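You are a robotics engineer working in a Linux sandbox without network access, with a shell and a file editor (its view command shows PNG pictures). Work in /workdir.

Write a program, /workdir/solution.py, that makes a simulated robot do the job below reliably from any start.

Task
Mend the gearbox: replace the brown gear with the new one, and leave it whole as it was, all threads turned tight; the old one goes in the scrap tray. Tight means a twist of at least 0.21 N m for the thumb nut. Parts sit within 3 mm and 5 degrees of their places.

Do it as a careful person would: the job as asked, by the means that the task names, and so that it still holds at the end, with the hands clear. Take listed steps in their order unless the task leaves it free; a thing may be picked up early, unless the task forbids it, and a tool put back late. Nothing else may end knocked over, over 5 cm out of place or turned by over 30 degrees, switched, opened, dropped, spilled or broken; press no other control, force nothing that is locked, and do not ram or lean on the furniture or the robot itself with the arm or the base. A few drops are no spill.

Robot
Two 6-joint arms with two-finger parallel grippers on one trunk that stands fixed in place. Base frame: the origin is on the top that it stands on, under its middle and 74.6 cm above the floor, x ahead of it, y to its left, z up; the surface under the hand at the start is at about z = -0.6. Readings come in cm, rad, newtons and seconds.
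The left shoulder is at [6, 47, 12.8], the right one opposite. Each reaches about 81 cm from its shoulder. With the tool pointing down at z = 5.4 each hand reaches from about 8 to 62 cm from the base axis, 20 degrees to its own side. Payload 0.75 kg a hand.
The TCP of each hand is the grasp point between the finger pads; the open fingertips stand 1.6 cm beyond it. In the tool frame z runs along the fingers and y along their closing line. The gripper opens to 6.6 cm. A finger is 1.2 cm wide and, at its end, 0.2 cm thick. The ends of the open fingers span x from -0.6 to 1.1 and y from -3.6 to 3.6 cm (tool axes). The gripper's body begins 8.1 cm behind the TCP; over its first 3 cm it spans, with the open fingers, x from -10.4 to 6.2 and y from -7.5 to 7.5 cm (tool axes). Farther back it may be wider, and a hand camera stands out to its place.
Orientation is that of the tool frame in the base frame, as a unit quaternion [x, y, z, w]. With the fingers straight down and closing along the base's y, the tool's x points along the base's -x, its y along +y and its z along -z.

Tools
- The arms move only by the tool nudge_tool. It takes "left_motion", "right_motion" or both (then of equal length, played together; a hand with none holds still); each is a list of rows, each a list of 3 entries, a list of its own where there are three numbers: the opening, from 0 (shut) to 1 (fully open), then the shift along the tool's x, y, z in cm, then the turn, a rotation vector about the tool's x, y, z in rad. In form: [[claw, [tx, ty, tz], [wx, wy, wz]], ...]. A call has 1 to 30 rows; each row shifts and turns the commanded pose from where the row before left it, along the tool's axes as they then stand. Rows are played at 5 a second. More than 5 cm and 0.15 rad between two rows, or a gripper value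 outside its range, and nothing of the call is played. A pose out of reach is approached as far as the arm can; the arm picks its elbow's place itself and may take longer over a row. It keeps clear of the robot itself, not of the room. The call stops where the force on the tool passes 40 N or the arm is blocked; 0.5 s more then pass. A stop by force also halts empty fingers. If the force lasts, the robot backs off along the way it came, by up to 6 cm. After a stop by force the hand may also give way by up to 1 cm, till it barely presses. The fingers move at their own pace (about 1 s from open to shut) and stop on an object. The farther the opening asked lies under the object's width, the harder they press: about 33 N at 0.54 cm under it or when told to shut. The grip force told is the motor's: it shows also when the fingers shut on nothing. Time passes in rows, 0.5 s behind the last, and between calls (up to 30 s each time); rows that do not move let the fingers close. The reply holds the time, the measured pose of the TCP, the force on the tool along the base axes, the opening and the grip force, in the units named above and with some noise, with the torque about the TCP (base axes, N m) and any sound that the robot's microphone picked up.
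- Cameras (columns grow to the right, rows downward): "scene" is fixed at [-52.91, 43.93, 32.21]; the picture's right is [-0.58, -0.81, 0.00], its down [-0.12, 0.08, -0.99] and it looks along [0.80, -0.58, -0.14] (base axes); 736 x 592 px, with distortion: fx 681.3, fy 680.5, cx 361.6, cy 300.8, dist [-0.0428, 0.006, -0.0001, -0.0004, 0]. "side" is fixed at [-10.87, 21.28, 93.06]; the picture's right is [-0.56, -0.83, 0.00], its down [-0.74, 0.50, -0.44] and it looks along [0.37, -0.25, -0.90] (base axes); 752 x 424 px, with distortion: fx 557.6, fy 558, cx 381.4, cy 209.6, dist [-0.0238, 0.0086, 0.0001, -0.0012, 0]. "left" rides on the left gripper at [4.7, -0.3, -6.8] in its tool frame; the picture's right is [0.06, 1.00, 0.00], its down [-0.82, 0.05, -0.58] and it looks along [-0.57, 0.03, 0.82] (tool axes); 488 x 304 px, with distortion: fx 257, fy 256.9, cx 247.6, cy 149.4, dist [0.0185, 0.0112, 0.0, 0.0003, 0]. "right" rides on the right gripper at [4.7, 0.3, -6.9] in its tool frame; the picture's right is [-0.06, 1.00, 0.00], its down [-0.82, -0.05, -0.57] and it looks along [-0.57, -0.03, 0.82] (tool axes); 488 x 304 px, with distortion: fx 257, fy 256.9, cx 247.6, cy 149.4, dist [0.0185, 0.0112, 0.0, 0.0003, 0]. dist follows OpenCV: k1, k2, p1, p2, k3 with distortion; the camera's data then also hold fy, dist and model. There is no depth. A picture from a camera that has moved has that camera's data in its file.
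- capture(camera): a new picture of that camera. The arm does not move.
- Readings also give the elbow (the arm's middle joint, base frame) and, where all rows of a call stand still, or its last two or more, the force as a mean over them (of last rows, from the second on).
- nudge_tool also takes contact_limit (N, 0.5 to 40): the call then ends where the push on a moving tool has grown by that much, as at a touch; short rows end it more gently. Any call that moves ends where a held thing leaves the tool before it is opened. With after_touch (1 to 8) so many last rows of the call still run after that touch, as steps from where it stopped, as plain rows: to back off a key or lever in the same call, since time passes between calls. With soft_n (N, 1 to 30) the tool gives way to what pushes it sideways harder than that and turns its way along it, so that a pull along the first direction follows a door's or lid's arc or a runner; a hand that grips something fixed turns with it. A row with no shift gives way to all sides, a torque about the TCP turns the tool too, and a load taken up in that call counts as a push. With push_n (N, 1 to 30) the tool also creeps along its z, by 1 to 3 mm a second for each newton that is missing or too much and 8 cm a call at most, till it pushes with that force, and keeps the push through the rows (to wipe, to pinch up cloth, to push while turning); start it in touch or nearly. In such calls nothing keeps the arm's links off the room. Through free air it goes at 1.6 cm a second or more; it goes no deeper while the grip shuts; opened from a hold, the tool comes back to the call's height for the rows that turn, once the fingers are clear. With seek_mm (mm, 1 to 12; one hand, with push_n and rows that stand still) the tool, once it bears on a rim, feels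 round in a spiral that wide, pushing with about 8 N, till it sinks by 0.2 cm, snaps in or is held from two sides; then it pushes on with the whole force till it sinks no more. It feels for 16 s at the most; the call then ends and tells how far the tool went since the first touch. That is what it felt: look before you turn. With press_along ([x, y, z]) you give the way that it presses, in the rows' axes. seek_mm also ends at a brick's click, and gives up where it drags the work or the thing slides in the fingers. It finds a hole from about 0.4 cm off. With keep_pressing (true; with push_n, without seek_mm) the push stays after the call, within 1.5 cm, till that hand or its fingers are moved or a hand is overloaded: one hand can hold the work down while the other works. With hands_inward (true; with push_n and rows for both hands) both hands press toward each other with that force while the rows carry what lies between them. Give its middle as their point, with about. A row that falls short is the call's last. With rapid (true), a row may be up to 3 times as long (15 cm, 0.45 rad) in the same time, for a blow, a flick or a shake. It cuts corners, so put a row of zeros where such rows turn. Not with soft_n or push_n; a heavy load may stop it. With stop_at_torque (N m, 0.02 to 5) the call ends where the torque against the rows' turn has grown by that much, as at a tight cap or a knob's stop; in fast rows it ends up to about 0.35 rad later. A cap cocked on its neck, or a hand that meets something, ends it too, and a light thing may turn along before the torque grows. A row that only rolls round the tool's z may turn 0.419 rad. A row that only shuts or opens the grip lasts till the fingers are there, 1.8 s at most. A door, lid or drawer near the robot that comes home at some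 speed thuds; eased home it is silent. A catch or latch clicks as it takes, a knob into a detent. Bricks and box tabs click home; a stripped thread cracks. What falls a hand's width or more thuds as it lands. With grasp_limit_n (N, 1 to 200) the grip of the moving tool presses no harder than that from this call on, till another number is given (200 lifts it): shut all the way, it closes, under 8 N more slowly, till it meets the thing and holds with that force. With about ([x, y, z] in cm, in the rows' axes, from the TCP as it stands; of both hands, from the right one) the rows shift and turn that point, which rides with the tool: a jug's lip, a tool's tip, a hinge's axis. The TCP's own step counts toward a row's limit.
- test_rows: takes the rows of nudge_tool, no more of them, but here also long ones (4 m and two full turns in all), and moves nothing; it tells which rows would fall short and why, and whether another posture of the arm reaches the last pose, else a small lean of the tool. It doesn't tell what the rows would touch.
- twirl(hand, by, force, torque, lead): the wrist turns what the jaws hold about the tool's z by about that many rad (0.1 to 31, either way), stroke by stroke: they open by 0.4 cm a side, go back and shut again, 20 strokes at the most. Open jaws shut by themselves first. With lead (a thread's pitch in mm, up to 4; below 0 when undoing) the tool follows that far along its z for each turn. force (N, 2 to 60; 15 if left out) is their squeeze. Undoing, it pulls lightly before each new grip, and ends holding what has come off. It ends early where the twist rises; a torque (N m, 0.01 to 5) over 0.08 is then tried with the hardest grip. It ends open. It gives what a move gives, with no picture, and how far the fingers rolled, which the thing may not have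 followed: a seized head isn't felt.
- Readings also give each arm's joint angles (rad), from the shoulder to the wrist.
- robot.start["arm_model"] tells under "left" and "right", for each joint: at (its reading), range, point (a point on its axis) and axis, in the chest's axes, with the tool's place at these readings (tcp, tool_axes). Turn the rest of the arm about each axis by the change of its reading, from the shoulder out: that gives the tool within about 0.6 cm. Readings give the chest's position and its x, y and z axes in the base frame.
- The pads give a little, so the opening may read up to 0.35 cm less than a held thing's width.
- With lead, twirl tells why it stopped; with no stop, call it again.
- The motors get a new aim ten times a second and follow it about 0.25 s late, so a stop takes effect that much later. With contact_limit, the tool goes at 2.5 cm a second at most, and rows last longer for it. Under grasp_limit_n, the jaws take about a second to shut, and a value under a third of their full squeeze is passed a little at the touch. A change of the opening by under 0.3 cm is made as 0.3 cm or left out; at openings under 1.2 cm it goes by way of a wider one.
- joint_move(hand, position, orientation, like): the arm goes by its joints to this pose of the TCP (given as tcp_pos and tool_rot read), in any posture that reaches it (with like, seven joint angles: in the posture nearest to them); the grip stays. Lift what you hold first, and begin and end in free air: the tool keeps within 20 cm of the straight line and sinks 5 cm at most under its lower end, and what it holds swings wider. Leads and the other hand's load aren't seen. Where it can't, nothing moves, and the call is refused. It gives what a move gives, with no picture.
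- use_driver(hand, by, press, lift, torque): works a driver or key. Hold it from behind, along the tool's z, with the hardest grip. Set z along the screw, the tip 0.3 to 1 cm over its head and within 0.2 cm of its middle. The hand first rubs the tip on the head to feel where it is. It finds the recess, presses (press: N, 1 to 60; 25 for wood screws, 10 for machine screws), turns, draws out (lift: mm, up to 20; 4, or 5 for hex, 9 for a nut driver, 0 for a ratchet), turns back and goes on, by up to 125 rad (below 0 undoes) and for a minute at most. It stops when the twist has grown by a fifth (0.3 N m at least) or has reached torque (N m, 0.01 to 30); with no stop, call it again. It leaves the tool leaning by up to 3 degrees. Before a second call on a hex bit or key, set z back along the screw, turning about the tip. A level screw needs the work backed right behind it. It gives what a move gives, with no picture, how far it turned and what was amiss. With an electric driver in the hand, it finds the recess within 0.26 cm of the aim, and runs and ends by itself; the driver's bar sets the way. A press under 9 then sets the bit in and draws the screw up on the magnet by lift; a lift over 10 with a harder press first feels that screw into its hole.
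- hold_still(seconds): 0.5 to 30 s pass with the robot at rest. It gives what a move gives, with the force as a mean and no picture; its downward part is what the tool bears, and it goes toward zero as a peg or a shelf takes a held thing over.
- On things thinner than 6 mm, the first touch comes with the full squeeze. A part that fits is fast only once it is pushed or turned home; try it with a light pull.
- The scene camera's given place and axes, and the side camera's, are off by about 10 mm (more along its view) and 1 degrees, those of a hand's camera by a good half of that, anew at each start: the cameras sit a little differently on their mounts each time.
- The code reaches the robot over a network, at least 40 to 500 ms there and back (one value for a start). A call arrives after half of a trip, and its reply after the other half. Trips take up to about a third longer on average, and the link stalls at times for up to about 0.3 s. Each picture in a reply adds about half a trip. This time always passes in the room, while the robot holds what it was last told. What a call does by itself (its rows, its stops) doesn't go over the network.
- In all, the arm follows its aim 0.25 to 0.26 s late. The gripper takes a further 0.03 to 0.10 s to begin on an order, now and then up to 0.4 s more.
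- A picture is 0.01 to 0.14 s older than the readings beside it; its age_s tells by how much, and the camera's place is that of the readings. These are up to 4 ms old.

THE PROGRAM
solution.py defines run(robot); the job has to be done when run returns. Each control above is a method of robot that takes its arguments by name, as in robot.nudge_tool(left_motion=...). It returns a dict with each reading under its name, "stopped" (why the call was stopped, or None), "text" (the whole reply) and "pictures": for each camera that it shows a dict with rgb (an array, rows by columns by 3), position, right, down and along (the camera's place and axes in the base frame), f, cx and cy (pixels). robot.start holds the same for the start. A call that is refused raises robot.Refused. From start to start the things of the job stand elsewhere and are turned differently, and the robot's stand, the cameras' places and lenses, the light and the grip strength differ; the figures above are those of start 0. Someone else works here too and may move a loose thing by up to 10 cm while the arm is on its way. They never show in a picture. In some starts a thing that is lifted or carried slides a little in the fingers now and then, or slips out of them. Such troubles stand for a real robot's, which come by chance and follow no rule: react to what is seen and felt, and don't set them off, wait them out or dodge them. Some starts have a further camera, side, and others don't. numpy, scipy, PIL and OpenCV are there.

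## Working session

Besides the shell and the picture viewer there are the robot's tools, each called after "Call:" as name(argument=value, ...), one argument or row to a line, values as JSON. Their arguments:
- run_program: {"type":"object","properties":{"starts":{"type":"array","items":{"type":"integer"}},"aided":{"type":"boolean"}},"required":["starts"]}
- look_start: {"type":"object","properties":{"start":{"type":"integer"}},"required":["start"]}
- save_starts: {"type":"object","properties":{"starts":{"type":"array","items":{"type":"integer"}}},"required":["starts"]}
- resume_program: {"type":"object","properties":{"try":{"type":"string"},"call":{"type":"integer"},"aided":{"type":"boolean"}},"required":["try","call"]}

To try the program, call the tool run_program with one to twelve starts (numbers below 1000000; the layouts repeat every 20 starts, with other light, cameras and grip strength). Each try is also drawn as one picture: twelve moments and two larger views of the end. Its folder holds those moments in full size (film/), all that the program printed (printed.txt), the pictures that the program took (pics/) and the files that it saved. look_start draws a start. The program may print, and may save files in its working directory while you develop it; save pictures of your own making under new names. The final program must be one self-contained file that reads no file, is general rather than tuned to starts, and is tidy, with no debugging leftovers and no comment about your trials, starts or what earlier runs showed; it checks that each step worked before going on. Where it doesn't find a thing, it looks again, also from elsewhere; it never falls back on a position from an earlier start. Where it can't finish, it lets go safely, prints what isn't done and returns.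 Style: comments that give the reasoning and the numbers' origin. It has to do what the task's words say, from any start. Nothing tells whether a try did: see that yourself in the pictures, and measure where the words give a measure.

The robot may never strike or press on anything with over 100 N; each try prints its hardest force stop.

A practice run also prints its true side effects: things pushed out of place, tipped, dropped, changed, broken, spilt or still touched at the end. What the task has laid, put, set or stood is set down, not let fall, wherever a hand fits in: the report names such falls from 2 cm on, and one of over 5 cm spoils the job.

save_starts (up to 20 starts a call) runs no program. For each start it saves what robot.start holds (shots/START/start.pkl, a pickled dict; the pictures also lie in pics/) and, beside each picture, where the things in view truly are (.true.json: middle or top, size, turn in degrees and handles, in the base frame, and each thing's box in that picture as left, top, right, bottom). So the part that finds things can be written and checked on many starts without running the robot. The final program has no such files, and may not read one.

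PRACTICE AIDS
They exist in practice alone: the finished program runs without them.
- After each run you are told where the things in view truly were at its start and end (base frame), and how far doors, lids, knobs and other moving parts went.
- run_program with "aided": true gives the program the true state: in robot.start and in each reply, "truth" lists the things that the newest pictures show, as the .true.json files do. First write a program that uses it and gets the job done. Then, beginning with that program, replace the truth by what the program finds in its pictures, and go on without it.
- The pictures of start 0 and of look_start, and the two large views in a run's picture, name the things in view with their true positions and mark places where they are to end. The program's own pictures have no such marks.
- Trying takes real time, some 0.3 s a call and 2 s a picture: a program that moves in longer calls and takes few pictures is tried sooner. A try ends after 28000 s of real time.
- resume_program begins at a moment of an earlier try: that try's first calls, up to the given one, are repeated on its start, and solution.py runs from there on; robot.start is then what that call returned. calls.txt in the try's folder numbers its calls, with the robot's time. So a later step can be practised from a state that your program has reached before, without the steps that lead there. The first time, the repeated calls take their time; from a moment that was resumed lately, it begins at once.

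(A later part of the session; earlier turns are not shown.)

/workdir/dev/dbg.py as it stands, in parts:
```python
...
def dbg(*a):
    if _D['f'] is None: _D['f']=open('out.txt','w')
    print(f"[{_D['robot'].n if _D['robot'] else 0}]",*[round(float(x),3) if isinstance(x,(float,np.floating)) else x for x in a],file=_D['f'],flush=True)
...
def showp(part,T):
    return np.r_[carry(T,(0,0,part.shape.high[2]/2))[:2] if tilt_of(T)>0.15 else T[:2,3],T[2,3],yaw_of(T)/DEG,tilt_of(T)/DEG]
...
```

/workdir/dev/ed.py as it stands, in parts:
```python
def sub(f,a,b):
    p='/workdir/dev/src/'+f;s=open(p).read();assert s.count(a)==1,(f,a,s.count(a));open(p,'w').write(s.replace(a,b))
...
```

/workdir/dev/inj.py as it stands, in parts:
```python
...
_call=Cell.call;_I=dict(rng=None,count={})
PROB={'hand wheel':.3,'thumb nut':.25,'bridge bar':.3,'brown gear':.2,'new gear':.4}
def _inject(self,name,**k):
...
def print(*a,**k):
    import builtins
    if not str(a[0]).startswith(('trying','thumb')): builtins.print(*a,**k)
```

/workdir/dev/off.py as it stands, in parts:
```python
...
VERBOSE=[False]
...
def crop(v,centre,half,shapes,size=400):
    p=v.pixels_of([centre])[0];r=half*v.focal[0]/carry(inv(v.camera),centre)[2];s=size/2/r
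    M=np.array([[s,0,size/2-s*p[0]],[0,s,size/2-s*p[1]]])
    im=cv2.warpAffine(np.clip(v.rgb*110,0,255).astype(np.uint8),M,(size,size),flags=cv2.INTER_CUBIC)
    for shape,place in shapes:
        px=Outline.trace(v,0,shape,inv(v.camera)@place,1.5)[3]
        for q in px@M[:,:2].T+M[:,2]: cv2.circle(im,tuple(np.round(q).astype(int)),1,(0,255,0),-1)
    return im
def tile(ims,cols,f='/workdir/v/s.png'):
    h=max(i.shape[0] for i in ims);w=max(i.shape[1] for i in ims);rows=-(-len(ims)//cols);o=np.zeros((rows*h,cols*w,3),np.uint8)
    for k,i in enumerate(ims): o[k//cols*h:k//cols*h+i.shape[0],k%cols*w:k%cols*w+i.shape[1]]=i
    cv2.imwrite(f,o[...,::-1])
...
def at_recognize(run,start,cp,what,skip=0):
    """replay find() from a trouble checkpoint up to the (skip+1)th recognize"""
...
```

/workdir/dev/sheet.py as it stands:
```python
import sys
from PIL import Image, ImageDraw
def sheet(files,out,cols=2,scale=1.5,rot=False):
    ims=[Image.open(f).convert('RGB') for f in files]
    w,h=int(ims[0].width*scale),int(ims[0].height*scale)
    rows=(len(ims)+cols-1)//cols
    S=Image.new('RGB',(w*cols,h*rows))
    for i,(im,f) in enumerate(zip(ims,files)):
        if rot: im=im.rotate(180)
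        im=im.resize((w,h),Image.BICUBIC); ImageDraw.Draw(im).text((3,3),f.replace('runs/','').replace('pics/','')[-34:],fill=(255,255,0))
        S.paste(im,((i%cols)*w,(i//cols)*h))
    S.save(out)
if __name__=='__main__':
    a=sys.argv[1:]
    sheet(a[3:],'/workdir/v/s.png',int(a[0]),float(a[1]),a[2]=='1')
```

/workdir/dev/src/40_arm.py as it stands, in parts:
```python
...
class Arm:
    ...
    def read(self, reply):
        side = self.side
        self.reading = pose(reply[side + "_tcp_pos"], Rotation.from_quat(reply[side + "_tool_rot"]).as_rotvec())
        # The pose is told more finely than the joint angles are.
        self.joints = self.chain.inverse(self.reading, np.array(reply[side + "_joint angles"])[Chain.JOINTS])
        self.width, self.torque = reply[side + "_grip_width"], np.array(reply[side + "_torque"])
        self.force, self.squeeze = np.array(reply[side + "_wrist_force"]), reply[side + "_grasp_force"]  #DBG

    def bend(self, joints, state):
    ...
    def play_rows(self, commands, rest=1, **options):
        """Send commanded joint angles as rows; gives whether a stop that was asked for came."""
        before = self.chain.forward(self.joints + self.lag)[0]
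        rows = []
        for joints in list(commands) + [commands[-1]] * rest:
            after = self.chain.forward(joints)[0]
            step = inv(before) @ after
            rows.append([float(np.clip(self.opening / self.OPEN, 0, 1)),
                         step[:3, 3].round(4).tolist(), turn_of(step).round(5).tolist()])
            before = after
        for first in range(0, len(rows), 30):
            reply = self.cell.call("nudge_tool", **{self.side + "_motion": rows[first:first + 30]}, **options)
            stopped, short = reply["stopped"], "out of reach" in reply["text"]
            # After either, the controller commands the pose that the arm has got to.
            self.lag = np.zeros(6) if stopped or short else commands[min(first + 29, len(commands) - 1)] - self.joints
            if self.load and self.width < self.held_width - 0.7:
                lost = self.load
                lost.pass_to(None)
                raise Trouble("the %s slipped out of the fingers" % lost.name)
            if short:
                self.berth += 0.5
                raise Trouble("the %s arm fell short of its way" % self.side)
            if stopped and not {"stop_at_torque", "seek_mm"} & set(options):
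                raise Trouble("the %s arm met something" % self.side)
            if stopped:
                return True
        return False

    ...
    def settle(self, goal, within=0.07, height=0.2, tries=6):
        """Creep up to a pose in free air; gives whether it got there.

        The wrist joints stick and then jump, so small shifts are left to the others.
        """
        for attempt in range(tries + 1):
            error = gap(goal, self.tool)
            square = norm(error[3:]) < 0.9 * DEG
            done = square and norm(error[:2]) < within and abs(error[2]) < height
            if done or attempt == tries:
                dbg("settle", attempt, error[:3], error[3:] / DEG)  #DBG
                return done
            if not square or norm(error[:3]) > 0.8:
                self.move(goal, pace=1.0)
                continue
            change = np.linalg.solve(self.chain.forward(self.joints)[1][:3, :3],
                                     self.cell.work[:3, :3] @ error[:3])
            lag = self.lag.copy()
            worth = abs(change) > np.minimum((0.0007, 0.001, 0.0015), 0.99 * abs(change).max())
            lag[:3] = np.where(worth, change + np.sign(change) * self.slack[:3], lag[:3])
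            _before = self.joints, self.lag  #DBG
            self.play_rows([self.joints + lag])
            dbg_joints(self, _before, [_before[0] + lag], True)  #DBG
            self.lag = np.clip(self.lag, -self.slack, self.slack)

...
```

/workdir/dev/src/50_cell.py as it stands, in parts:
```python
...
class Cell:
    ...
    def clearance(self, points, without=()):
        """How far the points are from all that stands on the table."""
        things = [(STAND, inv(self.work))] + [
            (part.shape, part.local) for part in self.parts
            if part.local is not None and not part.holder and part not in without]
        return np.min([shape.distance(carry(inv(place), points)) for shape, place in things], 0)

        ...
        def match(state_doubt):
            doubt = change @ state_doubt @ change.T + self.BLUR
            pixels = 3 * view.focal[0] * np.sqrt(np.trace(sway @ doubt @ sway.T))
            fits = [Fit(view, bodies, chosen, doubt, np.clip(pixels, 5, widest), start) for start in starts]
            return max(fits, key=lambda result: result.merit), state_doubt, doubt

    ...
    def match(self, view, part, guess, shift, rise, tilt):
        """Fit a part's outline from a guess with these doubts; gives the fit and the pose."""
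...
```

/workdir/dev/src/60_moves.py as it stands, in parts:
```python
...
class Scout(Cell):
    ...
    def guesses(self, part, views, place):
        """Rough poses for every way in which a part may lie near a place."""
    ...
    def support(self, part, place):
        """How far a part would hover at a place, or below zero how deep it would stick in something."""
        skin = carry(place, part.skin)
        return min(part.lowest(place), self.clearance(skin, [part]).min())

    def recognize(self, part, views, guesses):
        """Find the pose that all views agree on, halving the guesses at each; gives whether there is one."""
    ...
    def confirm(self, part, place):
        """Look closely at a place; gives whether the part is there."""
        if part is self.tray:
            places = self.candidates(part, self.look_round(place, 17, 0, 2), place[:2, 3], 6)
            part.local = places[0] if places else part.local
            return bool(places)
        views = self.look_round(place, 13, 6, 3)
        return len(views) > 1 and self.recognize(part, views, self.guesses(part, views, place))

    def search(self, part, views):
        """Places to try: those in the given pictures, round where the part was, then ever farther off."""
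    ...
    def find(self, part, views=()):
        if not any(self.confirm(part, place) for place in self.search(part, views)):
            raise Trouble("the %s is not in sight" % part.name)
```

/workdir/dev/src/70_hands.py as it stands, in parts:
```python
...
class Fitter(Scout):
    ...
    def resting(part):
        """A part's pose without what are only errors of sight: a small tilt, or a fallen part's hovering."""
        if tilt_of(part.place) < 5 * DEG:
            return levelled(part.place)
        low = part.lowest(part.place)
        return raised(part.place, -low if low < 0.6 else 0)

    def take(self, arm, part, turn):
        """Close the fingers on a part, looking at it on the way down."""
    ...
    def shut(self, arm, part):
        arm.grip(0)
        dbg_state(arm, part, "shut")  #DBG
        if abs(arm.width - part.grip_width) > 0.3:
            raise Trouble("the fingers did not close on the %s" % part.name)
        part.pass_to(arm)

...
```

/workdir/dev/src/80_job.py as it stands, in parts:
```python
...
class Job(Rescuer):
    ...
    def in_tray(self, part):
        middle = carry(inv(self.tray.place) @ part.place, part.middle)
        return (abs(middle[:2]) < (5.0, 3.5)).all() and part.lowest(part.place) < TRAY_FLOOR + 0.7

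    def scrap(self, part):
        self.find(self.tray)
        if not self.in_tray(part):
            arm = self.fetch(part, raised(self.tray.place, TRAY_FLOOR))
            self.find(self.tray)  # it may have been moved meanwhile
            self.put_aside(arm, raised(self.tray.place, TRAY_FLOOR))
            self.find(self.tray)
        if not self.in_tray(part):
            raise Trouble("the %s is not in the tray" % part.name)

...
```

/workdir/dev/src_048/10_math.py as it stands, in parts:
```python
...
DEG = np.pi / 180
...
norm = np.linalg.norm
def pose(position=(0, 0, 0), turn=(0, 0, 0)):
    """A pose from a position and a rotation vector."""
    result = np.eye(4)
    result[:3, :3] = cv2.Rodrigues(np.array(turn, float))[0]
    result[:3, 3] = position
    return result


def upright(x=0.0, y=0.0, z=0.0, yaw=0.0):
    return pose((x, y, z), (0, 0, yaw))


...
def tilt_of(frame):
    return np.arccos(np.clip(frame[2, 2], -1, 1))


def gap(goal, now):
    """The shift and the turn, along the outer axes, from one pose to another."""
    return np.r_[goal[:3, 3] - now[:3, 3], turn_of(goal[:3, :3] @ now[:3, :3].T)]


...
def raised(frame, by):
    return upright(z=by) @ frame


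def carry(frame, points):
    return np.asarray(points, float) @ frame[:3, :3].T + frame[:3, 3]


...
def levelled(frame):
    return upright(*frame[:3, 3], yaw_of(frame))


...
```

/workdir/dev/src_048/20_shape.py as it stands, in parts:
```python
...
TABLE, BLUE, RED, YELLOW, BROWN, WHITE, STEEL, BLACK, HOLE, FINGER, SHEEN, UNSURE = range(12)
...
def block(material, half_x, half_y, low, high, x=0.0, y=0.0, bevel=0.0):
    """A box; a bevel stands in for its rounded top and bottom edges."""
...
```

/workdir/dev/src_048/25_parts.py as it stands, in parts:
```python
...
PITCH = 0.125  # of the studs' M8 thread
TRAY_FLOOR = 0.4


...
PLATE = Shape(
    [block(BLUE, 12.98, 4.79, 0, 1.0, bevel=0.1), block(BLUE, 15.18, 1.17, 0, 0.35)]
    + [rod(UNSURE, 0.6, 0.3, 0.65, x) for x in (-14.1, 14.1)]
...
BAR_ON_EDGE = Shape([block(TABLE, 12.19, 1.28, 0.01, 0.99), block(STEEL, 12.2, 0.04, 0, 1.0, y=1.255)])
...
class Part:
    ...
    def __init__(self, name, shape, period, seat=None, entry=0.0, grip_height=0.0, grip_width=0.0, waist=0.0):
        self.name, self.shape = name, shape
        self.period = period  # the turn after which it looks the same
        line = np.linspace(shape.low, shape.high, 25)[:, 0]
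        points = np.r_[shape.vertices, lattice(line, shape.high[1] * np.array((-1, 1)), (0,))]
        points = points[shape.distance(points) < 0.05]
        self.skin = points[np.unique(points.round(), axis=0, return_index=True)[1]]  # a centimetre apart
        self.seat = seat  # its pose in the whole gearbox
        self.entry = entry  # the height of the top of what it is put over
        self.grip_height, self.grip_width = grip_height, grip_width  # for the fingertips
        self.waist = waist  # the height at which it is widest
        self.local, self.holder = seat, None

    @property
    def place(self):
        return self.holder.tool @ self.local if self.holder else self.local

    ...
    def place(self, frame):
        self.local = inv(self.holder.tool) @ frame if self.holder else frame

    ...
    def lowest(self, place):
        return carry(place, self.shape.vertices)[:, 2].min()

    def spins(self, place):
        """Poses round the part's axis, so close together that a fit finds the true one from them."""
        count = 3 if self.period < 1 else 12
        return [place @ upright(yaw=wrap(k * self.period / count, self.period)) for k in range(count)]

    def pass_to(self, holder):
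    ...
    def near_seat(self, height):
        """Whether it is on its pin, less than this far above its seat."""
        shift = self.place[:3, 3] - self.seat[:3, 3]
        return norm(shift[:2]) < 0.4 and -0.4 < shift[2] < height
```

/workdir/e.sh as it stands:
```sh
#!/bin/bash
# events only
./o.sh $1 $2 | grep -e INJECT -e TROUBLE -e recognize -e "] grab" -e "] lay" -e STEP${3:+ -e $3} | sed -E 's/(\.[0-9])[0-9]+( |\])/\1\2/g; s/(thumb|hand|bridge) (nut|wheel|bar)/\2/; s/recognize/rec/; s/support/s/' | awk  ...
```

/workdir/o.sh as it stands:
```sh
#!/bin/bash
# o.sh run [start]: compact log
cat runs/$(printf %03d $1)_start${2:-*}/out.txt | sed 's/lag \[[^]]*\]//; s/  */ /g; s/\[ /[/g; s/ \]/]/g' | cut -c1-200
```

```bash
cd /workdir; ./o.sh 50 75 | awk -F'[][]' '$2>=528 && $2<=542 || $2>=590&&$2<=594 || $2>=612 && $2<=622' | grep -v learn | cut -c1-330
```

```text
[528] locate pinion hits 39 share 0.75 1.0 [-5.5 0.09 1.4 1.27 0.41] true [-5.53 0.05 1.38 0.51 0.]
[530] locate large gear hits 168 share 0.82 1.0 [4.61 0.04 1.41 -1.8 0.32] true [4.69 -0. 1.38 -1.49 0.]
[530] plan bridge bar left 1.55 0.0 True
[532] locate bridge bar hits 724 share 0.92 1.0 [-21.99 -9.15 -0.2 -29.83 0.33] true [-22.02 -9.01 -0.02 -30.49 0.]
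[533] settle 0 [-0.03 0.02 -0.03] [-0.1 0.45 0.06]
[534] locate bridge bar hits 667 share 0.87 0.8 [-21.97 -9.17 -0.25 -29.68 0.47] true [-22.02 -9.01 -0.02 -30.49 0.]
[539] settle 4 [0.08 -0.07 -0.14] [-0.1 -0.28 -0.07]
[540] REPLY nudge_tool 1487.5 {'stopped': 'stopped in row 1 (left hand): the force on the tool passed its limit at 41 N (the readings are from after the stop); the commanded pose is now the measured o
[540] TROUBLE the left arm met something [-21.99 -8.91 -0.02 -30.49 0.] 
[540] CHECKPOINT t540
[541] REPLY nudge_tool 1488.9 {'stops so far': '1, the hardest at 41 N'}
[542] REPLY nudge_tool 1493.2 {'stops so far': '1, the hardest at 41 N'}
[590] REPLY nudge_tool 1635.3 {'stops so far': '2, the hardest at 42 N'}
[591] REPLY nudge_tool 1636.6 {'stops so far': '2, the hardest at 42 N'}
[592] REPLY nudge_tool 1637.8 {'stops so far': '2, the hardest at 42 N'}
[593] REPLY nudge_tool 1639.2 {'stopped': 'stopped in row 2 (left hand): the force on the tool passed its limit at 40 N (the readings are from after the stop); the commanded pose is now the measured o
[593] TROUBLE the left arm met something [-21.99 -8.91 -0.02 -30.49 0.] 
[593] CHECKPOINT t593
[594] REPLY nudge_tool 1641.0 {'stops so far': '3, the hardest at 42 N'}
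[612] locate bridge bar hits 740 share 0.93 0.9 [-21.95 -9.1 -0.21 -29.77 0.62] true [-21.99 -8.91 -0.02 -30.49 0.]
[613] REPLY nudge_tool 1705.9 {'stops so far': '3, the hardest at 42 N'}
[613] settle 0 [-0. 0.03 -0.1] [0.04 -0.04 0.29]
[614] locate bridge bar hits 682 share 0.88 0.8 [-21.86 -9.13 -0.29 -29.7 0.62] true [-21.99 -8.91 -0.02 -30.49 0.]
[615] REPLY nudge_tool 1708.9 {'stops so far': '3, the hardest at 42 N'}
[616] REPLY nudge_tool 1710.2 {'stops so far': '3, the hardest at 42 N'}
[617] REPLY nudge_tool 1711.4 {'stops so far': '3, the hardest at 42 N'}
[618] REPLY nudge_tool 1712.7 {'stops so far': '3, the hardest at 42 N'}
[619] REPLY nudge_tool 1714.0 {'stops so far': '3, the hardest at 42 N'}
[619] settle 4 [-0.06 0.06 -0.17] [-0.15 -0.24 0.18]
[620] REPLY nudge_tool 1715.6 {'stops so far': '3, the hardest at 42 N'}
[620] STATE shut left tool [-21.39 -9.17 1.58 -29.63 0.24] w 2.54 32.7 F [0. 7.7 28.] T [-0.01 -0.29 0.1] part [-21.86 -9.13 -0.29 -29.7 0.62] true [-21.97 -8.82 -0.02 -30.49 0.]
[621] locate bridge bar hits 535 share 0.81 0.6 [-21.84 -8.96 -0.35 -29.82 0.74] true [-21.97 -8.82 -0.02 -30.49 0.] inhand [-0.49 -0.05 -1.93 -0.19 0.98]
[622] REPLY nudge_tool 1719.5 {'stops so far': '3, the hardest at 42 N'}
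[622] STATE lifted left tool [-21.79 -9.09 2.93 -29.22 1.7] w 2.56 33.4 F [-0.3 0. -5.2] T [-0.04 -0.02 0.02] part [-22.29 -8.89 1.02 -29.39 1.53] true [-22.35 -8.72 1.18 -29.49 1.]
```

```bash
cd /workdir; for r in 43 44 50; do for d in runs/0${r}_start*; do s=${d##*start}; ./o.sh $r $s | grep "STATE shut" | sed "s/^/$s /"; done; done > /tmp/shut.txt; python3 - <<'E'
import re,numpy as np
rows={}
for l in open('/tmp/shut.txt'):
    m=re.search(r'^(\d+) .*tool \[(.*?)\] w (\S+) \S+ F \[(.*?)\].*part \[(.*?)\] true \[(.*?)\]',l)
    if not m: continue
    f=lambda s:np.array(s.split(),float)
    tool,w,F,p,t=f(m[2]),float(m[3]),f(m[4]),f(m[5]),f(m[6])
    k='wheel' if w>4 else 'gear' if w<2.3 else 'bar' if w<2.6 and abs(tool[2]-p[2]-1.7)<0.2 else 'nut'
    rows.setdefault((k,p[2]<0.7),[]).append((F[2],p[2]-t[2],tool[2]-p[2]-1.5,int(m[1])))
np.set_printoptions(precision=2,suppress=True,linewidth=200)
for k,v in sorted(rows.items()):
    v=np.array(v);print(k,len(v),'Fz',np.percentile(v[:,0],[0,50,90,100]),'dz',np.percentile(v[:,1],[0,10,50,90,100]),'tip',np.percentile(v[:,2],[0,50,100]))
v=np.array(rows['bar',True]);print(v[np.argsort(-v[:,0])][:8])
E
```

```text
('bar', np.False_) 33 Fz [-1.    0.1   4.98  6.2 ] dz [0.01 0.03 0.09 0.15 0.21] tip [0.02 0.15 0.35]
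('bar', np.True_) 31 Fz [-0.6  0.6  4.5 28. ] dz [-0.27 -0.05  0.06  0.2   0.34] tip [0.04 0.18 0.39]
('gear', np.False_) 30 Fz [-0.9   0.2   2.76  4.3 ] dz [-0.04 -0.02  0.03  0.05  0.08] tip [1.24 1.41 1.6 ]
('gear', np.True_) 56 Fz [-0.7   0.55  2.9   4.8 ] dz [-0.26 -0.08  0.    0.09  0.81] tip [1.23 1.42 1.83]
('nut', np.False_) 1043 Fz [-2.5  0.3  2.2  7. ] dz [-0.12 -0.01  0.07  0.13  0.21] tip [0.06 0.44 0.75]
('nut', np.True_) 65 Fz [-1.   0.5  4.3  7.9] dz [-0.07 -0.02  0.05  0.12  0.18] tip [-0.05  0.42  0.63]
('wheel', np.False_) 30 Fz [-1.4   0.5   3.39  6.7 ] dz [-0.09 -0.    0.04  0.07  0.11] tip [1.34 1.49 1.74]
('wheel', np.True_) 33 Fz [-0.5   3.    5.42  6.9 ] dz [-0.2  -0.04  0.04  0.09  0.15] tip [1.37 1.48 1.68]
[[28.   -0.27  0.37 75.  ]
 [ 9.5   0.12  0.08 65.  ]
 [ 4.7   0.12  0.04 61.  ]
 [ 4.5   0.08  0.21 52.  ]
 [ 4.4   0.06  0.12 67.  ]
 [ 2.8   0.05  0.17 73.  ]
 [ 2.6  -0.07  0.16 64.  ]
 [ 2.    0.06  0.17 58.  ]]
```

```bash
cd /workdir/dev; python3 - <<'E'
from ed import *
sub('40_arm.py','''        self.width, self.torque = reply[side + "_grip_width"], np.array(reply[side + "_torque"])
        self.force, self.squeeze = np.array(reply[side + "_wrist_force"]), reply[side + "_grasp_force"]  #DBG
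''','''        self.width = reply[side + "_grip_width"]
        self.force, self.torque = np.array(reply[side + "_wrist_force"]), np.array(reply[side + "_torque"])
        self.squeeze = reply[side + "_grasp_force"]  #DBG
''')
sub('40_arm.py','''        for attempt in range(tries + 1):
            error = gap(goal, self.tool)
''','''        for attempt in range(tries + 1):
            if self.force[2] > 14:  # more than the joints' friction: the hand bears on something
                goal = raised(goal, np.clip(self.tool[2, 3] + 0.1 - goal[2, 3], 0, 0.3))
                dbg("BEARS", self.force)  #DBG
            error = gap(goal, self.tool)
''')
sub('70_hands.py','''        """A part's pose without what are only errors of sight: a small tilt, or a fallen part's hovering."""
        if tilt_of(part.place) < 5 * DEG:
            return levelled(part.place)
''','''        """A part's pose without what are only errors of sight: a small tilt, or a fallen part's hovering.

        If it seems sunk into the table, the sight and the arm are equally likely to be off.
        """
        if tilt_of(part.place) < 5 * DEG:
            return raised(levelled(part.place), max(-part.place[2, 3] / 2, 0))
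''')
sub('60_moves.py','''        skin = carry(place, part.skin)
        return min(part.lowest(place), self.clearance(skin, [part]).min())
''','''        skin = carry(place, part.skin)
        over_plate = np.c_[abs(skin[:, :2]), skin[:, 2]] - PLATE_CORNER
        return min(part.lowest(place), over_plate.max(1).min(), self.clearance(skin, [part]).min())
''')
sub('25_parts.py','''TRAY_FLOOR = 0.4
''','''PLATE_CORNER = 12.98, 4.79, 1.0
TRAY_FLOOR = 0.4
''')
sub('25_parts.py','block(BLUE, 12.98, 4.79, 0, 1.0, bevel=0.1)','block(BLUE, *PLATE_CORNER[:2], 0, PLATE_CORNER[2], bevel=0.1)')
sub('60_moves.py','''        return len(views) > 1 and self.recognize(part, views, self.guesses(part, views, place))
''','''        if len(views) < 2:
            return False
        # What slips over its pin mostly drops straight onto it.
        if norm((place - part.seat)[:2, 3]) < 3 and part in (self.old, self.new):
            if self.recognize(part, views, part.spins(part.seat)) and part.near_seat(0.3):
                return True
        return self.recognize(part, views, self.guesses(part, views, place))
''')
sub('25_parts.py','''        self.local, self.holder = seat, None
''','''        self.local, self.holder, self.fell = seat, None, False
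''')
sub('40_arm.py','''                lost.pass_to(None)
''','''                lost.pass_to(None)
                lost.fell = True
''')
sub('80_job.py','''        self.find(self.tray)
        if not self.in_tray(part):
            arm = self.fetch''','''        """A gear that has slipped is taken up and set down anew, even out of the tray if a hand gets at it."""
        self.find(self.tray)
        if part.fell or not self.in_tray(part):
            part.fell = False
            arm = self.fetch''')
E
sed -i "s/'brown gear':.2/'brown gear':.6/" inj.py; python3 build.py dev inj.py
```

```text
(no output)
```

Call:
run_program(
  starts=[73,75,77,78,79,80],
  aided=true,
)

```text
start 73: the program ran to its end; ended at 2321 s after 841 calls; force stops 0; side effects: none; picture: runs/051_start73/film.png
truly, at the start (base frame, cm): brass pinion middle [13.5, 5.2, 3.8], turned -60.0 degrees; large gear middle [18.5, -3.6, 2.4], turned -60.0 degrees; new gear middle [25.0, -23.6, 1.0], turned 103.0 degrees; bridge bar middle [16.2, 0.4, 4.2], turned -60.0 degrees; hand wheel middle [13.5, 5.2, 7.6], turned -60.0 degrees; thumb nut middle [10.8, 9.7, 5.6], turned -60.0 degrees; thumb nut middle [21.6, -8.9, 5.6], turned -60.0 degrees; brown gear middle [15.5, 1.7, 2.4], turned -60.0 degrees; scrap top [37.6, -19.9, 0.2], turned -58.0 degrees; leaflet middle [44.1, 9.0, 13.1], turned -66.0 degrees; scrap tray middle [37.6, -19.9, 1.0], turned -58.0 degrees
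truly, at the end (base frame, cm): brass pinion middle [13.5, 5.1, 3.8], turned -58.0 degrees; large gear middle [18.5, -3.6, 2.4], turned -57.0 degrees; new gear middle [15.5, 1.6, 2.4], turned 101.0 degrees; bridge bar middle [16.2, 0.5, 4.2], turned -60.0 degrees; hand wheel middle [13.4, 5.1, 7.6], turned -60.0 degrees; thumb nut middle [10.8, 9.7, 5.6], turned 32.0 degrees; thumb nut middle [21.6, -8.9, 5.6], turned -109.0 degrees; brown gear middle [37.3, -20.1, 1.4], turned 162.0 degrees; scrap top [37.6, -19.9, 0.2], turned -58.0 degrees; scrap tray middle [37.6, -19.9, 1.0], turned -58.0 degrees; leaflet middle [44.1, 9.0, 13.1], turned -66.0 degrees
done

start 75: the program ran to its end; ended at 1954 s after 734 calls; force stops 0; side effects: none; picture: runs/051_start75/film.png
truly, at the start (base frame, cm): brass pinion middle [18.9, 6.8, 3.2], turned -76.0 degrees; large gear middle [21.4, -3.0, 1.7], turned -76.0 degrees; new gear middle [10.9, -20.6, 0.3], turned 154.0 degrees; bridge bar middle [20.2, 1.4, 3.6], turned -76.0 degrees; hand wheel middle [18.9, 6.8, 6.9], turned -76.0 degrees; thumb nut middle [17.5, 11.9, 4.9], turned -76.0 degrees; thumb nut middle [22.9, -9.0, 4.9], turned -76.0 degrees; brown gear middle [19.9, 2.8, 1.7], turned -76.0 degrees; scrap top [29.7, -26.0, -0.5], turned 145.0 degrees; leaflet middle [47.8, 16.8, 12.4], turned -80.0 degrees; scrap tray middle [29.7, -26.0, 0.4], turned 145.0 degrees; oil can middle [70.4, -37.3, 8.4], turned -64.0 degrees
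truly, at the end (base frame, cm): brass pinion middle [18.9, 6.8, 3.2], turned -76.0 degrees; large gear middle [21.4, -3.0, 1.7], turned -76.0 degrees; new gear middle [19.9, 2.8, 1.7], turned 68.0 degrees; bridge bar middle [20.2, 1.5, 3.6], turned -75.0 degrees; hand wheel middle [18.9, 6.7, 6.9], turned -76.0 degrees; thumb nut middle [17.5, 11.9, 4.9], turned 156.0 degrees; thumb nut middle [22.9, -9.0, 4.9], turned -95.0 degrees; brown gear middle [29.6, -25.9, 0.7], turned -65.0 degrees; scrap top [29.7, -26.0, -0.5], turned 145.0 degrees; scrap tray middle [29.7, -26.0, 0.4], turned 145.0 degrees; leaflet middle [47.8, 16.8, 12.4], turned -80.0 degrees
done

start 77: the program ran to its end; ended at 2749 s after 935 calls; force stops 0; side effects: none; picture: runs/051_start77/film.png
truly, at the start (base frame, cm): brass pinion middle [19.5, 0.0, 3.4], turned -77.0 degrees; large gear middle [21.8, -9.8, 2.0], turned -77.0 degrees; new gear middle [17.7, -28.4, 0.6], turned -59.0 degrees; bridge bar middle [20.8, -5.3, 3.8], turned -77.0 degrees; hand wheel middle [19.5, 0.0, 7.2], turned -77.0 degrees; thumb nut middle [18.4, 5.2, 5.2], turned -77.0 degrees; thumb nut middle [23.1, -15.9, 5.2], turned -77.0 degrees; brown gear middle [20.4, -3.9, 2.0], turned -77.0 degrees; scrap top [40.3, -29.3, -0.2], turned -75.0 degrees; scrap tray middle [40.3, -29.3, 0.6], turned -75.0 degrees
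truly, at the end (base frame, cm): brass pinion middle [19.5, 0.0, 3.4], turned -77.0 degrees; large gear middle [21.8, -9.8, 2.0], turned -77.0 degrees; new gear middle [17.7, -28.4, 0.6], turned -59.0 degrees; bridge bar middle [7.9, -21.1, 0.7], turned -108.0 degrees; hand wheel middle [15.8, 16.2, 2.0], turned -77.0 degrees; thumb nut middle [8.7, 11.4, 0.2], turned 73.0 degrees; thumb nut middle [26.3, -25.7, 0.2], turned 133.0 degrees; brown gear middle [20.4, -3.9, 2.0], turned -77.0 degrees; scrap top [40.3, -29.3, -0.2], turned -75.0 degrees; scrap tray middle [40.3, -29.3, 0.6], turned -75.0 degrees; leaflet middle [40.0, 6.2, 12.7], turned -76.0 degrees
stopped: too much trouble with the bridge bar
not done: take off the bridge bar, scrap the brown gear, fit the new gear, fit the bridge bar, screw on a thumb nut, screw on a thumb nut, fit the hand wheel

start 78: the program ran to its end; ended at 1953 s after 773 calls; force stops 0; side effects: gd cracked was dropped, not set down; picture: runs/051_start78/film.png
truly, at the start (base frame, cm): brass pinion middle [9.4, 10.0, 4.0], turned -84.0 degrees; large gear middle [10.6, 0.0, 2.5], turned -84.0 degrees; new gear middle [1.4, -20.2, 1.1], turned 86.0 degrees; bridge bar middle [10.1, 4.5, 4.4], turned -84.0 degrees; hand wheel middle [9.4, 10.0, 7.7], turned -84.0 degrees; thumb nut middle [8.8, 15.3, 5.7], turned -84.0 degrees; thumb nut middle [11.3, -6.2, 5.7], turned -84.0 degrees; brown gear middle [9.9, 6.0, 2.5], turned -84.0 degrees; scrap top [21.1, -22.8, 0.3], turned -52.0 degrees; leaflet middle [42.4, 20.3, 13.2], turned -86.0 degrees; scrap tray middle [21.1, -22.8, 1.2], turned -52.0 degrees; oil can middle [54.5, -40.7, 9.2], turned -72.0 degrees
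truly, at the end (base frame, cm): brass pinion middle [9.4, 10.0, 4.0], turned -84.0 degrees; large gear middle [10.6, 0.0, 2.5], turned -84.0 degrees; new gear middle [9.9, 6.0, 2.5], turned 97.0 degrees; bridge bar middle [10.0, 4.6, 4.4], turned -83.0 degrees; hand wheel middle [9.5, 10.0, 7.7], turned -84.0 degrees; thumb nut middle [8.8, 15.3, 5.7], turned -143.0 degrees; thumb nut middle [11.3, -6.2, 5.7], turned -179.0 degrees; brown gear middle [21.7, -22.4, 1.5], turned 9.0 degrees; scrap top [21.1, -22.8, 0.3], turned -52.0 degrees; scrap tray middle [21.1, -22.8, 1.2], turned -52.0 degrees; leaflet middle [42.4, 20.3, 13.2], turned -86.0 degrees; oil can middle [54.5, -40.7, 9.2], turned -72.0 degrees
done

start 79: the program ran to its end; ended at 2123 s after 833 calls; force stops 0; side effects: none; picture: runs/051_start79/film.png
truly, at the start (base frame, cm): brass pinion middle [21.3, -1.0, 3.7], turned -88.0 degrees; large gear middle [21.7, -11.1, 2.3], turned -88.0 degrees; new gear middle [2.3, -29.6, 0.9], turned -122.0 degrees; bridge bar middle [21.5, -6.5, 4.1], turned -88.0 degrees; hand wheel middle [21.3, -1.0, 7.5], turned -88.0 degrees; thumb nut middle [21.1, 4.3, 5.5], turned -88.0 degrees; thumb nut middle [21.9, -17.3, 5.5], turned -88.0 degrees; brown gear middle [21.5, -5.1, 2.3], turned -88.0 degrees; scrap top [26.3, -33.5, 0.1], turned 46.0 degrees; scrap tray middle [26.3, -33.5, 0.9], turned 46.0 degrees; leaflet middle [48.2, -11.7, 12.9], turned -92.0 degrees
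truly, at the end (base frame, cm): brass pinion middle [21.3, -1.0, 3.7], turned -87.0 degrees; large gear middle [21.7, -11.1, 2.3], turned -87.0 degrees; new gear middle [21.5, -5.1, 2.3], turned 128.0 degrees; bridge bar middle [21.5, -6.5, 4.1], turned -88.0 degrees; hand wheel middle [21.3, -1.1, 7.5], turned -88.0 degrees; thumb nut middle [21.1, 4.3, 5.5], turned 63.0 degrees; thumb nut middle [21.9, -17.3, 5.5], turned -174.0 degrees; brown gear middle [26.4, -33.6, 1.3], turned -15.0 degrees; scrap top [26.3, -33.5, 0.1], turned 46.0 degrees; scrap tray middle [26.3, -33.5, 0.9], turned 46.0 degrees; leaflet middle [48.2, -11.7, 12.9], turned -92.0 degrees
done

start 80: the program ran to its end; ended at 2288 s after 840 calls; force stops 0; side effects: none; picture: runs/051_start80/film.png
truly, at the start (base frame, cm): brass pinion middle [21.2, 15.6, 3.8], turned -87.0 degrees; large gear middle [21.7, 5.5, 2.4], turned -87.0 degrees; new gear middle [10.6, -13.8, 1.0], turned 84.0 degrees; bridge bar middle [21.4, 10.1, 4.2], turned -87.0 degrees; hand wheel middle [21.2, 15.6, 7.6], turned -87.0 degrees; thumb nut middle [20.9, 20.9, 5.5], turned -87.0 degrees; thumb nut middle [21.9, -0.7, 5.5], turned -87.0 degrees; brown gear middle [21.4, 11.5, 2.4], turned -87.0 degrees; scrap top [26.9, -12.6, 0.2], turned 104.0 degrees; scrap tray middle [26.9, -12.6, 1.0], turned 104.0 degrees; leaflet middle [49.2, 11.8, 13.0], turned -75.0 degrees
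truly, at the end (base frame, cm): brass pinion middle [21.2, 15.6, 3.8], turned -87.0 degrees; large gear middle [21.7, 5.5, 2.4], turned -83.0 degrees; new gear middle [21.3, 11.5, 2.4], turned -36.0 degrees; bridge bar middle [21.4, 10.0, 4.2], turned -87.0 degrees; hand wheel middle [21.2, 15.5, 7.6], turned -87.0 degrees; thumb nut middle [20.9, 20.9, 5.5], turned -135.0 degrees; thumb nut middle [21.9, -0.7, 5.5], turned 177.0 degrees; brown gear middle [26.8, -12.5, 1.4], turned -43.0 degrees; scrap top [26.9, -12.6, 0.2], turned 104.0 degrees; scrap tray middle [26.9, -12.6, 1.0], turned 104.0 degrees; leaflet middle [49.2, 11.8, 13.0], turned -75.0 degrees
done
```

```bash
cd /workdir; ./e.sh 51 77 | sed -n '/remove bar/,$p' | head -22; echo; ./e.sh 51 78 | head -20; echo; ./e.sh 51 75 | grep -A3 "INJECT brown"; ./e.sh 51 73 | grep -A3 "INJECT brown";  ./e.sh 51 79 | grep -A2 "INJECT brown";  ./e.sh 51 80 | grep -A2 "INJECT brown"; for s in 73 75 77 78 79 80; do ./o.sh 51 $s | grep BEARS | head -3; done
```

```text
[274] STEP remove bar
[283] INJECT bar [9.9 -14.1 7.2 -26.0 1.0]
[283] TROUBLE the bar slipped out of the fingers [5.8 -10.9 0.0 -16.5 90.] 
[294] rec bar 97/0.30/0.1 250/0.99/1.0 256/1.00/1.0 s -1.2 [6.3 -11.8 0.1 144.0 89.4] true [5.8 -10.9 0.0 -16.5 90.]
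[301] rec bar 330/0.97/0.9 83/0.24/0.1 87/0.30/0.0 s -1.1 [5.6 -10.0 0.5 139.5 85.9] true [5.8 -10.9 0.0 -16.5 90.]
[308] rec bar 91/0.27/0.2 284/0.98/0.4 273/1.00/1.0 s -1.4 [6.3 -11.8 0.1 109.9 89.0] true [5.8 -10.9 0.0 -16.5 90.]
[314] rec bar 34/0.14/0.2 218/0.98/1.0 293/1.00/1.0 s -1.8 [7.7 -11.9 0.2 -58.7 93.6] true [5.8 -10.9 0.0 -16.5 90.]
[340] rec bar 91/0.27/0.1 254/0.99/1.0 258/1.00/1.0 s -1.2 [6.3 -11.8 0.1 124.5 89.3] true [5.8 -10.9 0.0 -16.5 90.]
[365] rec bar 86/0.27/0.1 252/0.98/1.0 257/1.00/1.0 s -1.2 [6.4 -11.8 0.1 -146.5 89.8] true [5.8 -10.9 0.0 -16.5 90.]
[386] rec bar 92/0.28/0.1 253/0.99/1.0 259/1.00/1.0 s -1.3 [6.3 -11.9 0.0 92.2 90.1] true [5.8 -10.9 0.0 -16.5 90.]
[386] TROUBLE the bar is not in sight [5.8 -10.9 0.0 -16.5 90.] 
[397] rec bar 96/0.29/0.1 249/0.98/1.0 257/1.00/1.0 s -1.2 [6.3 -11.8 0.1 165.1 90.3] true [5.8 -10.9 0.0 -16.5 90.]
[404] rec bar 333/0.98/0.7 80/0.24/0.1 86/0.31/1.0 s -2.4 [5.4 -10.1 0.3 -137.6 86.4] true [5.8 -10.9 0.0 -16.5 90.]
[411] rec bar 97/0.28/0.1 289/0.98/0.4 275/1.00/1.0 s -1.3 [6.2 -11.7 0.2 121.9 88.5] true [5.8 -10.9 0.0 -16.5 90.]
[417] rec bar 40/0.14/0.0 214/0.96/1.0 291/1.00/1.0 s -1.8 [7.5 -11.9 0.1 -53.1 93.3] true [5.8 -10.9 0.0 -16.5 90.]
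[443] rec bar 95/0.28/0.1 254/0.99/1.0 258/1.00/1.0 s -1.3 [6.2 -11.8 0.1 87.1 90.1] true [5.8 -10.9 0.0 -16.5 90.]
[468] rec bar 84/0.26/0.0 251/0.98/1.0 259/1.00/1.0 s -1.1 [6.3 -11.8 0.2 -174.6 89.8] true [5.8 -10.9 0.0 -16.5 90.]
[475] rec bar 348/1.00/1.0 60/0.18/0.0 42/0.15/0.5 s -1.6 [5.9 -10.5 0.6 -154.0 94.8] true [5.8 -10.9 0.0 -16.5 90.]
[496] rec bar 99/0.29/0.1 251/0.99/1.0 260/1.00/1.0 s -1.4 [6.2 -11.9 0.0 69. 90.0] true [5.8 -10.9 0.0 -16.5 90.]
[496] TROUBLE the bar is not in sight [5.8 -10.9 0.0 -16.5 90.] 
[507] rec bar 92/0.27/0.1 251/0.99/1.0 256/1.00/1.0 s -1.2 [6.3 -11.8 0.1 82.5 89.9] true [5.8 -10.9 0.0 -16.5 90.]
[514] rec bar 337/0.98/0.7 70/0.20/0.0 44/0.15/0.5 s -1.8 [5.9 -10.5 0.6 -146.2 94.4] true [5.8 -10.9 0.0 -16.5 90.]

[39] rec new gear 91/0.84/1.0 73/0.76/1.0 70/0.67/1.0 s -0.3 [23.7 -11.5 -0.2 -28.7 0.9] true [23.5 -11.4 -0.0 169.3 0.]
[302] STEP remove bar
[312] INJECT bar [-21.8 17.6 4.7 0.2 1.3]
[312] TROUBLE the bar slipped out of the fingers [-15.5 16.4 -0.0 2.3 0.] 
[323] rec bar 249/1.00/1.0 287/1.00/1.0 301/1.00/1.0 s 0.0 [-15.5 16.4 0.1 2.5 0.6] true [-15.5 16.4 -0.0 2.3 0.]
[323] STEP scrap brown gear
[339] INJECT brown gear [29.5 8.2 14.0 103.4 14.2]
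[339] TROUBLE the brown gear slipped out of the fingers [27.3 8.2 0.3 93.3 0.] 
[353] rec brown gear 91/0.91/1.0 65/0.75/1.0 82/0.85/1.0 s -0.2 [27.3 8.3 0.3 -86.9 2.1] true [27.3 8.2 0.3 93.3 0.]
[439] STEP tighten nut
[442] TROUBLE the nut is not where it was [16.3 -6.4 -0.0 146.3 0.] 
[453] rec nut 54/1.00/1.0 45/0.87/1.0 37/0.76/1.0 s 0.0 [16.4 -6.3 0.0 115.0 0.5] true [16.3 -6.4 -0.0 146.3 0.]

[310] INJECT brown gear [-1.4 -0. 4.7 -0.3 0.5]
[310] TROUBLE the brown gear slipped out of the fingers [-1.4 0.0 1.3 -1.4 0.] 
[324] rec brown gear 72/0.74/1.0 34/0.54/1.0 75/0.64/1.0 s -0.0 [-1.3 -0.0 1.3 -1.4 2.5] true [-1.4 0.0 1.3 -1.4 0.]
[355] STEP refit new gear
[409] INJECT brown gear [8.9 5.2 9.1 21.4 3.7]
[409] TROUBLE the brown gear slipped out of the fingers [0.1 3.0 0.7 -56.1 23.] 
[423] rec brown gear 11/0.09/1.0 4/0.05/1.0 4/0.04/1.0 s -0.4 [-0.9 -0.2 1.5 2.6 5.7] true [0.1 3.0 0.7 -56.1 23.]
[423] rec brown gear 75/0.91/1.0 67/0.66/1.0 92/0.86/1.0 s 0.1 [0.2 3.0 2.1 177.2 22.5] true [0.1 3.0 0.7 -56.1 23.]
[351] INJECT brown gear [9.5 4.6 10.5 -33.2 4.2]
[351] TROUBLE the brown gear slipped out of the fingers [2.0 5.1 0.6 -35.1 22.] 
[364] rec brown gear 68/0.83/1.0 53/0.87/1.0 85/0.68/1.0 s -0.2 [1.6 5.2 2.1 -2.3 22.2] true [2.0 5.1 0.6 -35.1 22.]
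[371] INJECT brown gear [-1.6 -0.0 6.4 -1.2 0.8]
[371] TROUBLE the brown gear slipped out of the fingers [-5.7 -4.1 1.0 -151.6 180.] 
[384] rec brown gear 75/0.78/1.0 84/0.86/1.0 89/0.74/1.0 s -0.1 [-5.7 -4.1 3.3 -61.6 179.4] true [-5.7 -4.1 1.0 -151.6 180.]
[493] BEARS [-0.8 -3.5 16.2]
[494] BEARS [-7.5 -12.7 19.8]
[495] BEARS [-10.2 -16.2 24.5]
```

```bash
cd /workdir; cat dev/r1.py dev/off.py; ls runs/051_start77 | head -20 | tr '\n' ' '; ./o.sh 51 77 | awk -F'[][]' '$2>=283 && $2<=301' | grep rectangle | cut -c1-200; grep -n "def checkpoint" -A12 dev/dbg.py;  grep -n "def dbg_view" -A12 dev/dbg.py; python3 dev/sheet.py 3 0.8 0 $(ls runs/051_start77/pics/*.png | awk -F/ '$4+0>=284 && $4+0<=301' | head -9)
```

```text
import sys,time
exec(open('/workdir/dev/off.py').read());exec(open('/workdir/dev/drops.py').read())
last=[]
def dbg(*a): last.append(a)
if __name__=='__main__':
  rng=np.random.default_rng(0)
  for key,c,part,at,wide,views,t in drops(name=sys.argv[1]):
    if key[0]==31 and ('nut' in part.name or 'bar' in part.name): continue
    t0=time.time();C=c.candidates(part,[wide],at[:2,3],19);d=[round(norm(p[:2,3]-t[:2]),1) for p in C]
    P=C[int(np.argmin(d))] if C and min(d)<3 else upright(*t[:2]+rng.normal(0,.7,2))
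    ok=c.recognize(part,views,c.guesses(part,views,P));a=last[-1]
    e=a[-3]-t
    if len(sys.argv)>2 or not ok or norm(e[:2])>.3 or abs(e[4])>4 or not d or d[0]>2:
      print(key,'cands',*d,ok,*a[2:-3],'err',e[:2],'z %.1f yaw %.0f/%.0f tilt %.0f/%.0f'%(a[-3][2],a[-3][3],t[3],a[-3][4],t[4]),'%.0fs'%(time.time()-t0),flush=True)
"""offline replay helpers"""
import sys,os,glob,pickle
sys.path.insert(0,'/workdir/dev')
_src='\n\n'.join(open(f).read() for f in sorted(glob.glob('/workdir/dev/src/[0-9]*.py')))
exec(compile(_src,'src','exec'));exec(open('/workdir/dev/dbg.py').read())
from rec import load
VERBOSE=[False]
def dbg(*a):
    if VERBOSE[0]: print(*[round(float(x),3) if isinstance(x,(float,np.floating)) else x for x in a])
def dbg_view(v): v.n=_D["robot"].n
class Fake:
    Refused=KeyError
    def __init__(s,run,start):
        s.log=load(run,start);s.start=s.log[0][2];s.truth=s.start.get('truth')
        total=len(open(glob.glob(f'/workdir/runs/{run:03d}_start{start}/calls.txt')[0]).read().strip().splitlines())
        s.base=total-(len(s.log)-1);s.n=s.base
    def __getattr__(s,name):
        def call(**k):
            s.n+=1;n,_,r=s.log[s.n-s.base];assert n==name,(s.n,n,name)
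            if r.get('truth'): s.truth=r['truth']
            return r
        return call
def open_run(run,start):
    rb=Fake(run,start);d=f'/tmp/x_start{start}';os.makedirs(d,exist_ok=True);cwd=os.getcwd();os.chdir(d);dbg_start(rb);os.chdir(cwd);_D['robot']=rb;return rb
def view_at(c,arm,n,learn=True):
    rb=c.robot;k=n-1
    while rb.log[k-rb.base][0] in('capture','test_rows'): k-=1
    rb.n=k-1;c.call(rb.log[k-rb.base][0]);rb.n=n-1
    return c.look(arm) if learn else c.snap(arm)
def crop(v,centre,half,shapes,size=400):
    p=v.pixels_of([centre])[0];r=half*v.focal[0]/carry(inv(v.camera),centre)[2];s=size/2/r
    M=np.array([[s,0,size/2-s*p[0]],[0,s,size/2-s*p[1]]])
    im=cv2.warpAffine(np.clip(v.rgb*110,0,255).astype(np.uint8),M,(size,size),flags=cv2.INTER_CUBIC)
    for shape,place in shapes:
        px=Outline.trace(v,0,shape,inv(v.camera)@place,1.5)[3]
        for q in px@M[:,:2].T+M[:,2]: cv2.circle(im,tuple(np.round(q).astype(int)),1,(0,255,0),-1)
    return im
def tile(ims,cols,f='/workdir/v/s.png'):
    h=max(i.shape[0] for i in ims);w=max(i.shape[1] for i in ims);rows=-(-len(ims)//cols);o=np.zeros((rows*h,cols*w,3),np.uint8)
    for k,i in enumerate(ims): o[k//cols*h:k//cols*h+i.shape[0],k%cols*w:k%cols*w+i.shape[1]]=i
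    cv2.imwrite(f,o[...,::-1])
class Stop(Exception):pass
def at_recognize(run,start,cp,what,skip=0):
    """replay find() from a trouble checkpoint up to the (skip+1)th recognize"""
    rb=open_run(run,start);c=restore(rb,run,cp);got=[];_rec=Scout.recognize
    def rec(self,part,views,guesses):
        got.append((part,views,guesses))
        if len(got)>skip: raise Stop
        return False
    Scout.recognize=rec
    try: c.free_hands();c.find(what(c))
    except Stop: pass
    Scout.recognize=_rec
    return (c,*got[-1])
calls.txt cp_s0.pkl cp_s1.pkl cp_s2.pkl cp_s3.pkl cp_t283.pkl cp_t386.pkl cp_t496.pkl cp_t592.pkl cp_t695.pkl cp_t798.pkl film film.png joints.pkl log.pkl out.txt pics printed.txt solution.py v0004.jpg [287] rectangle bridge bar (np.float32(0.51), array([5.79, -11.32, 2.6 , 162.5 , 0.])) [5.82 -10.98 0.02 -16.56 90.]
[294] rectangle bridge bar (np.float32(0.46), array([5.89, -10.94, 2.6 , 165. , 0.])) [5.82 -10.98 0.02 -16.56 90.]
[301] rectangle bridge bar (np.float32(0.48), array([5.87, -11.01, 2.6 , 165. , 0.])) [5.82 -10.98 0.02 -16.56 90.]
54:def checkpoint(obj,cell,name):
55-    rb=cell.robot;cell.robot=None
56-    import copyreg,io
57-    class P(_pickle.Pickler):
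58-        def persistent_id(s,o):
59-            if isinstance(o,type) and globals().get(o.__name__) is o and o.__module__ not in('builtins',): return o.__name__
60-            if isinstance(o,Shape):
61-                for k,v in globals().items():
62-                    if v is o: return k
63-    with open(f'cp_{name}.pkl','wb') as f: P(f).dump((obj,cell,rb.n))
64-    cell.robot=rb;dbg('CHECKPOINT',name)
65-def restore(robot,run,name):
66-    import glob
22:def dbg_view(v):
23-    _flush();v.n=_D['robot'].n;_D['view']=v
24-def true_of(part,near=None):
25-    rb=_D['robot'];G=_D.get('G')
26-    if not rb.truth or G is None: return None
27-    c=[t for t in rb.truth if t['name'].endswith(part.name)]
28-    if not c: return None
29-    P=[carry(inv(G),t['centre']) for t in c];near=part.place[:3,3] if near is None else near
30-    i=int(np.argmin([norm(p[:2]-near[:2]) for p in P]));t=c[i]
31-    return np.r_[P[i][:2],t['foot_top_z'][0]-G[2,3],wrap(t['yaw']*DEG-yaw_of(G))/DEG,t['tilt']]
32-def show(T): return np.r_[T[:3,3],yaw_of(T)/DEG,min(tilt_of(T),np.pi-tilt_of(T))/DEG]
33-def showp(part,T):
34-    return np.r_[carry(T,(0,0,part.shape.high[2]/2))[:2] if tilt_of(T)>0.15 else T[:2,3],T[2,3],yaw_of(T)/DEG,tilt_of(T)/DEG]
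```

View /workdir/v/s.png

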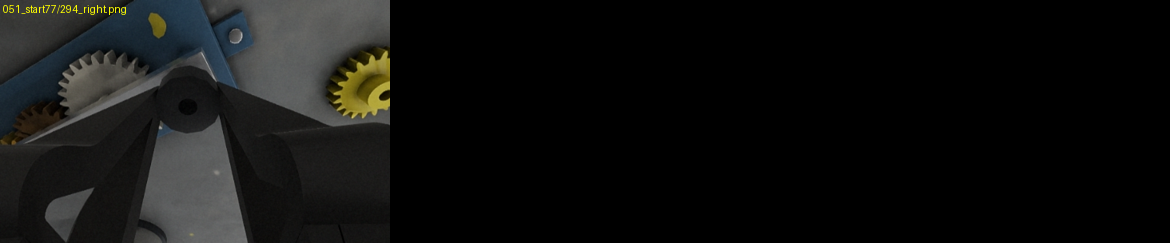

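```bash
cd /workdir/dev; python3 - <<'E'
from ed import *
sub('25_parts.py','self.local, self.holder, self.fell = seat, None, False','self.local, self.holder = seat, None')
sub('40_arm.py','''                lost.fell = True
''','')
sub('80_job.py','''        """A gear that has slipped is taken up and set down anew, even out of the tray if a hand gets at it."""
        self.find(self.tray)
        if part.fell or not self.in_tray(part):
            part.fell = False
''','''        self.find(self.tray)
        if not self.in_tray(part):
''')
E
cat > e77.py <<'E'
exec(open('/workdir/dev/off.py').read())
c,part,views,guesses=at_recognize(51,77,'t283',lambda c:c.bar)
VERBOSE[0]=True
T=upright(5.85,-10.96,1.3,-16.5*DEG)@pose(turn=(np.pi/2,0,0))@pose(-part.middle)
ims=[]
for v in views:
    fit,p=c.match(v,part,T,.3,.15,.07);print(fit.hits,fit.share,fit.marks,showp(part,p))
    ims.append(crop(v,T[:3,3],14,[]))
for v in views:
    fit,p=c.match(v,part,T,.3,.15,.07);ims.append(crop(v,T[:3,3],14,[(BAR_ON_EDGE,p)]))
tile(ims,3)
E
OMP_NUM_THREADS=1 python3 e77.py
```

```text
303.0 1.0 1.0 [  5.86 -10.96   1.28 -54.26  89.44]
252.52520096257598 0.9941937045770708 1.0 [   5.7   -11.11    1.01 -109.65   90.06]
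241.0 0.909433962264151 1.0 [   6.36  -11.35    0.96 -112.32   90.22]
```

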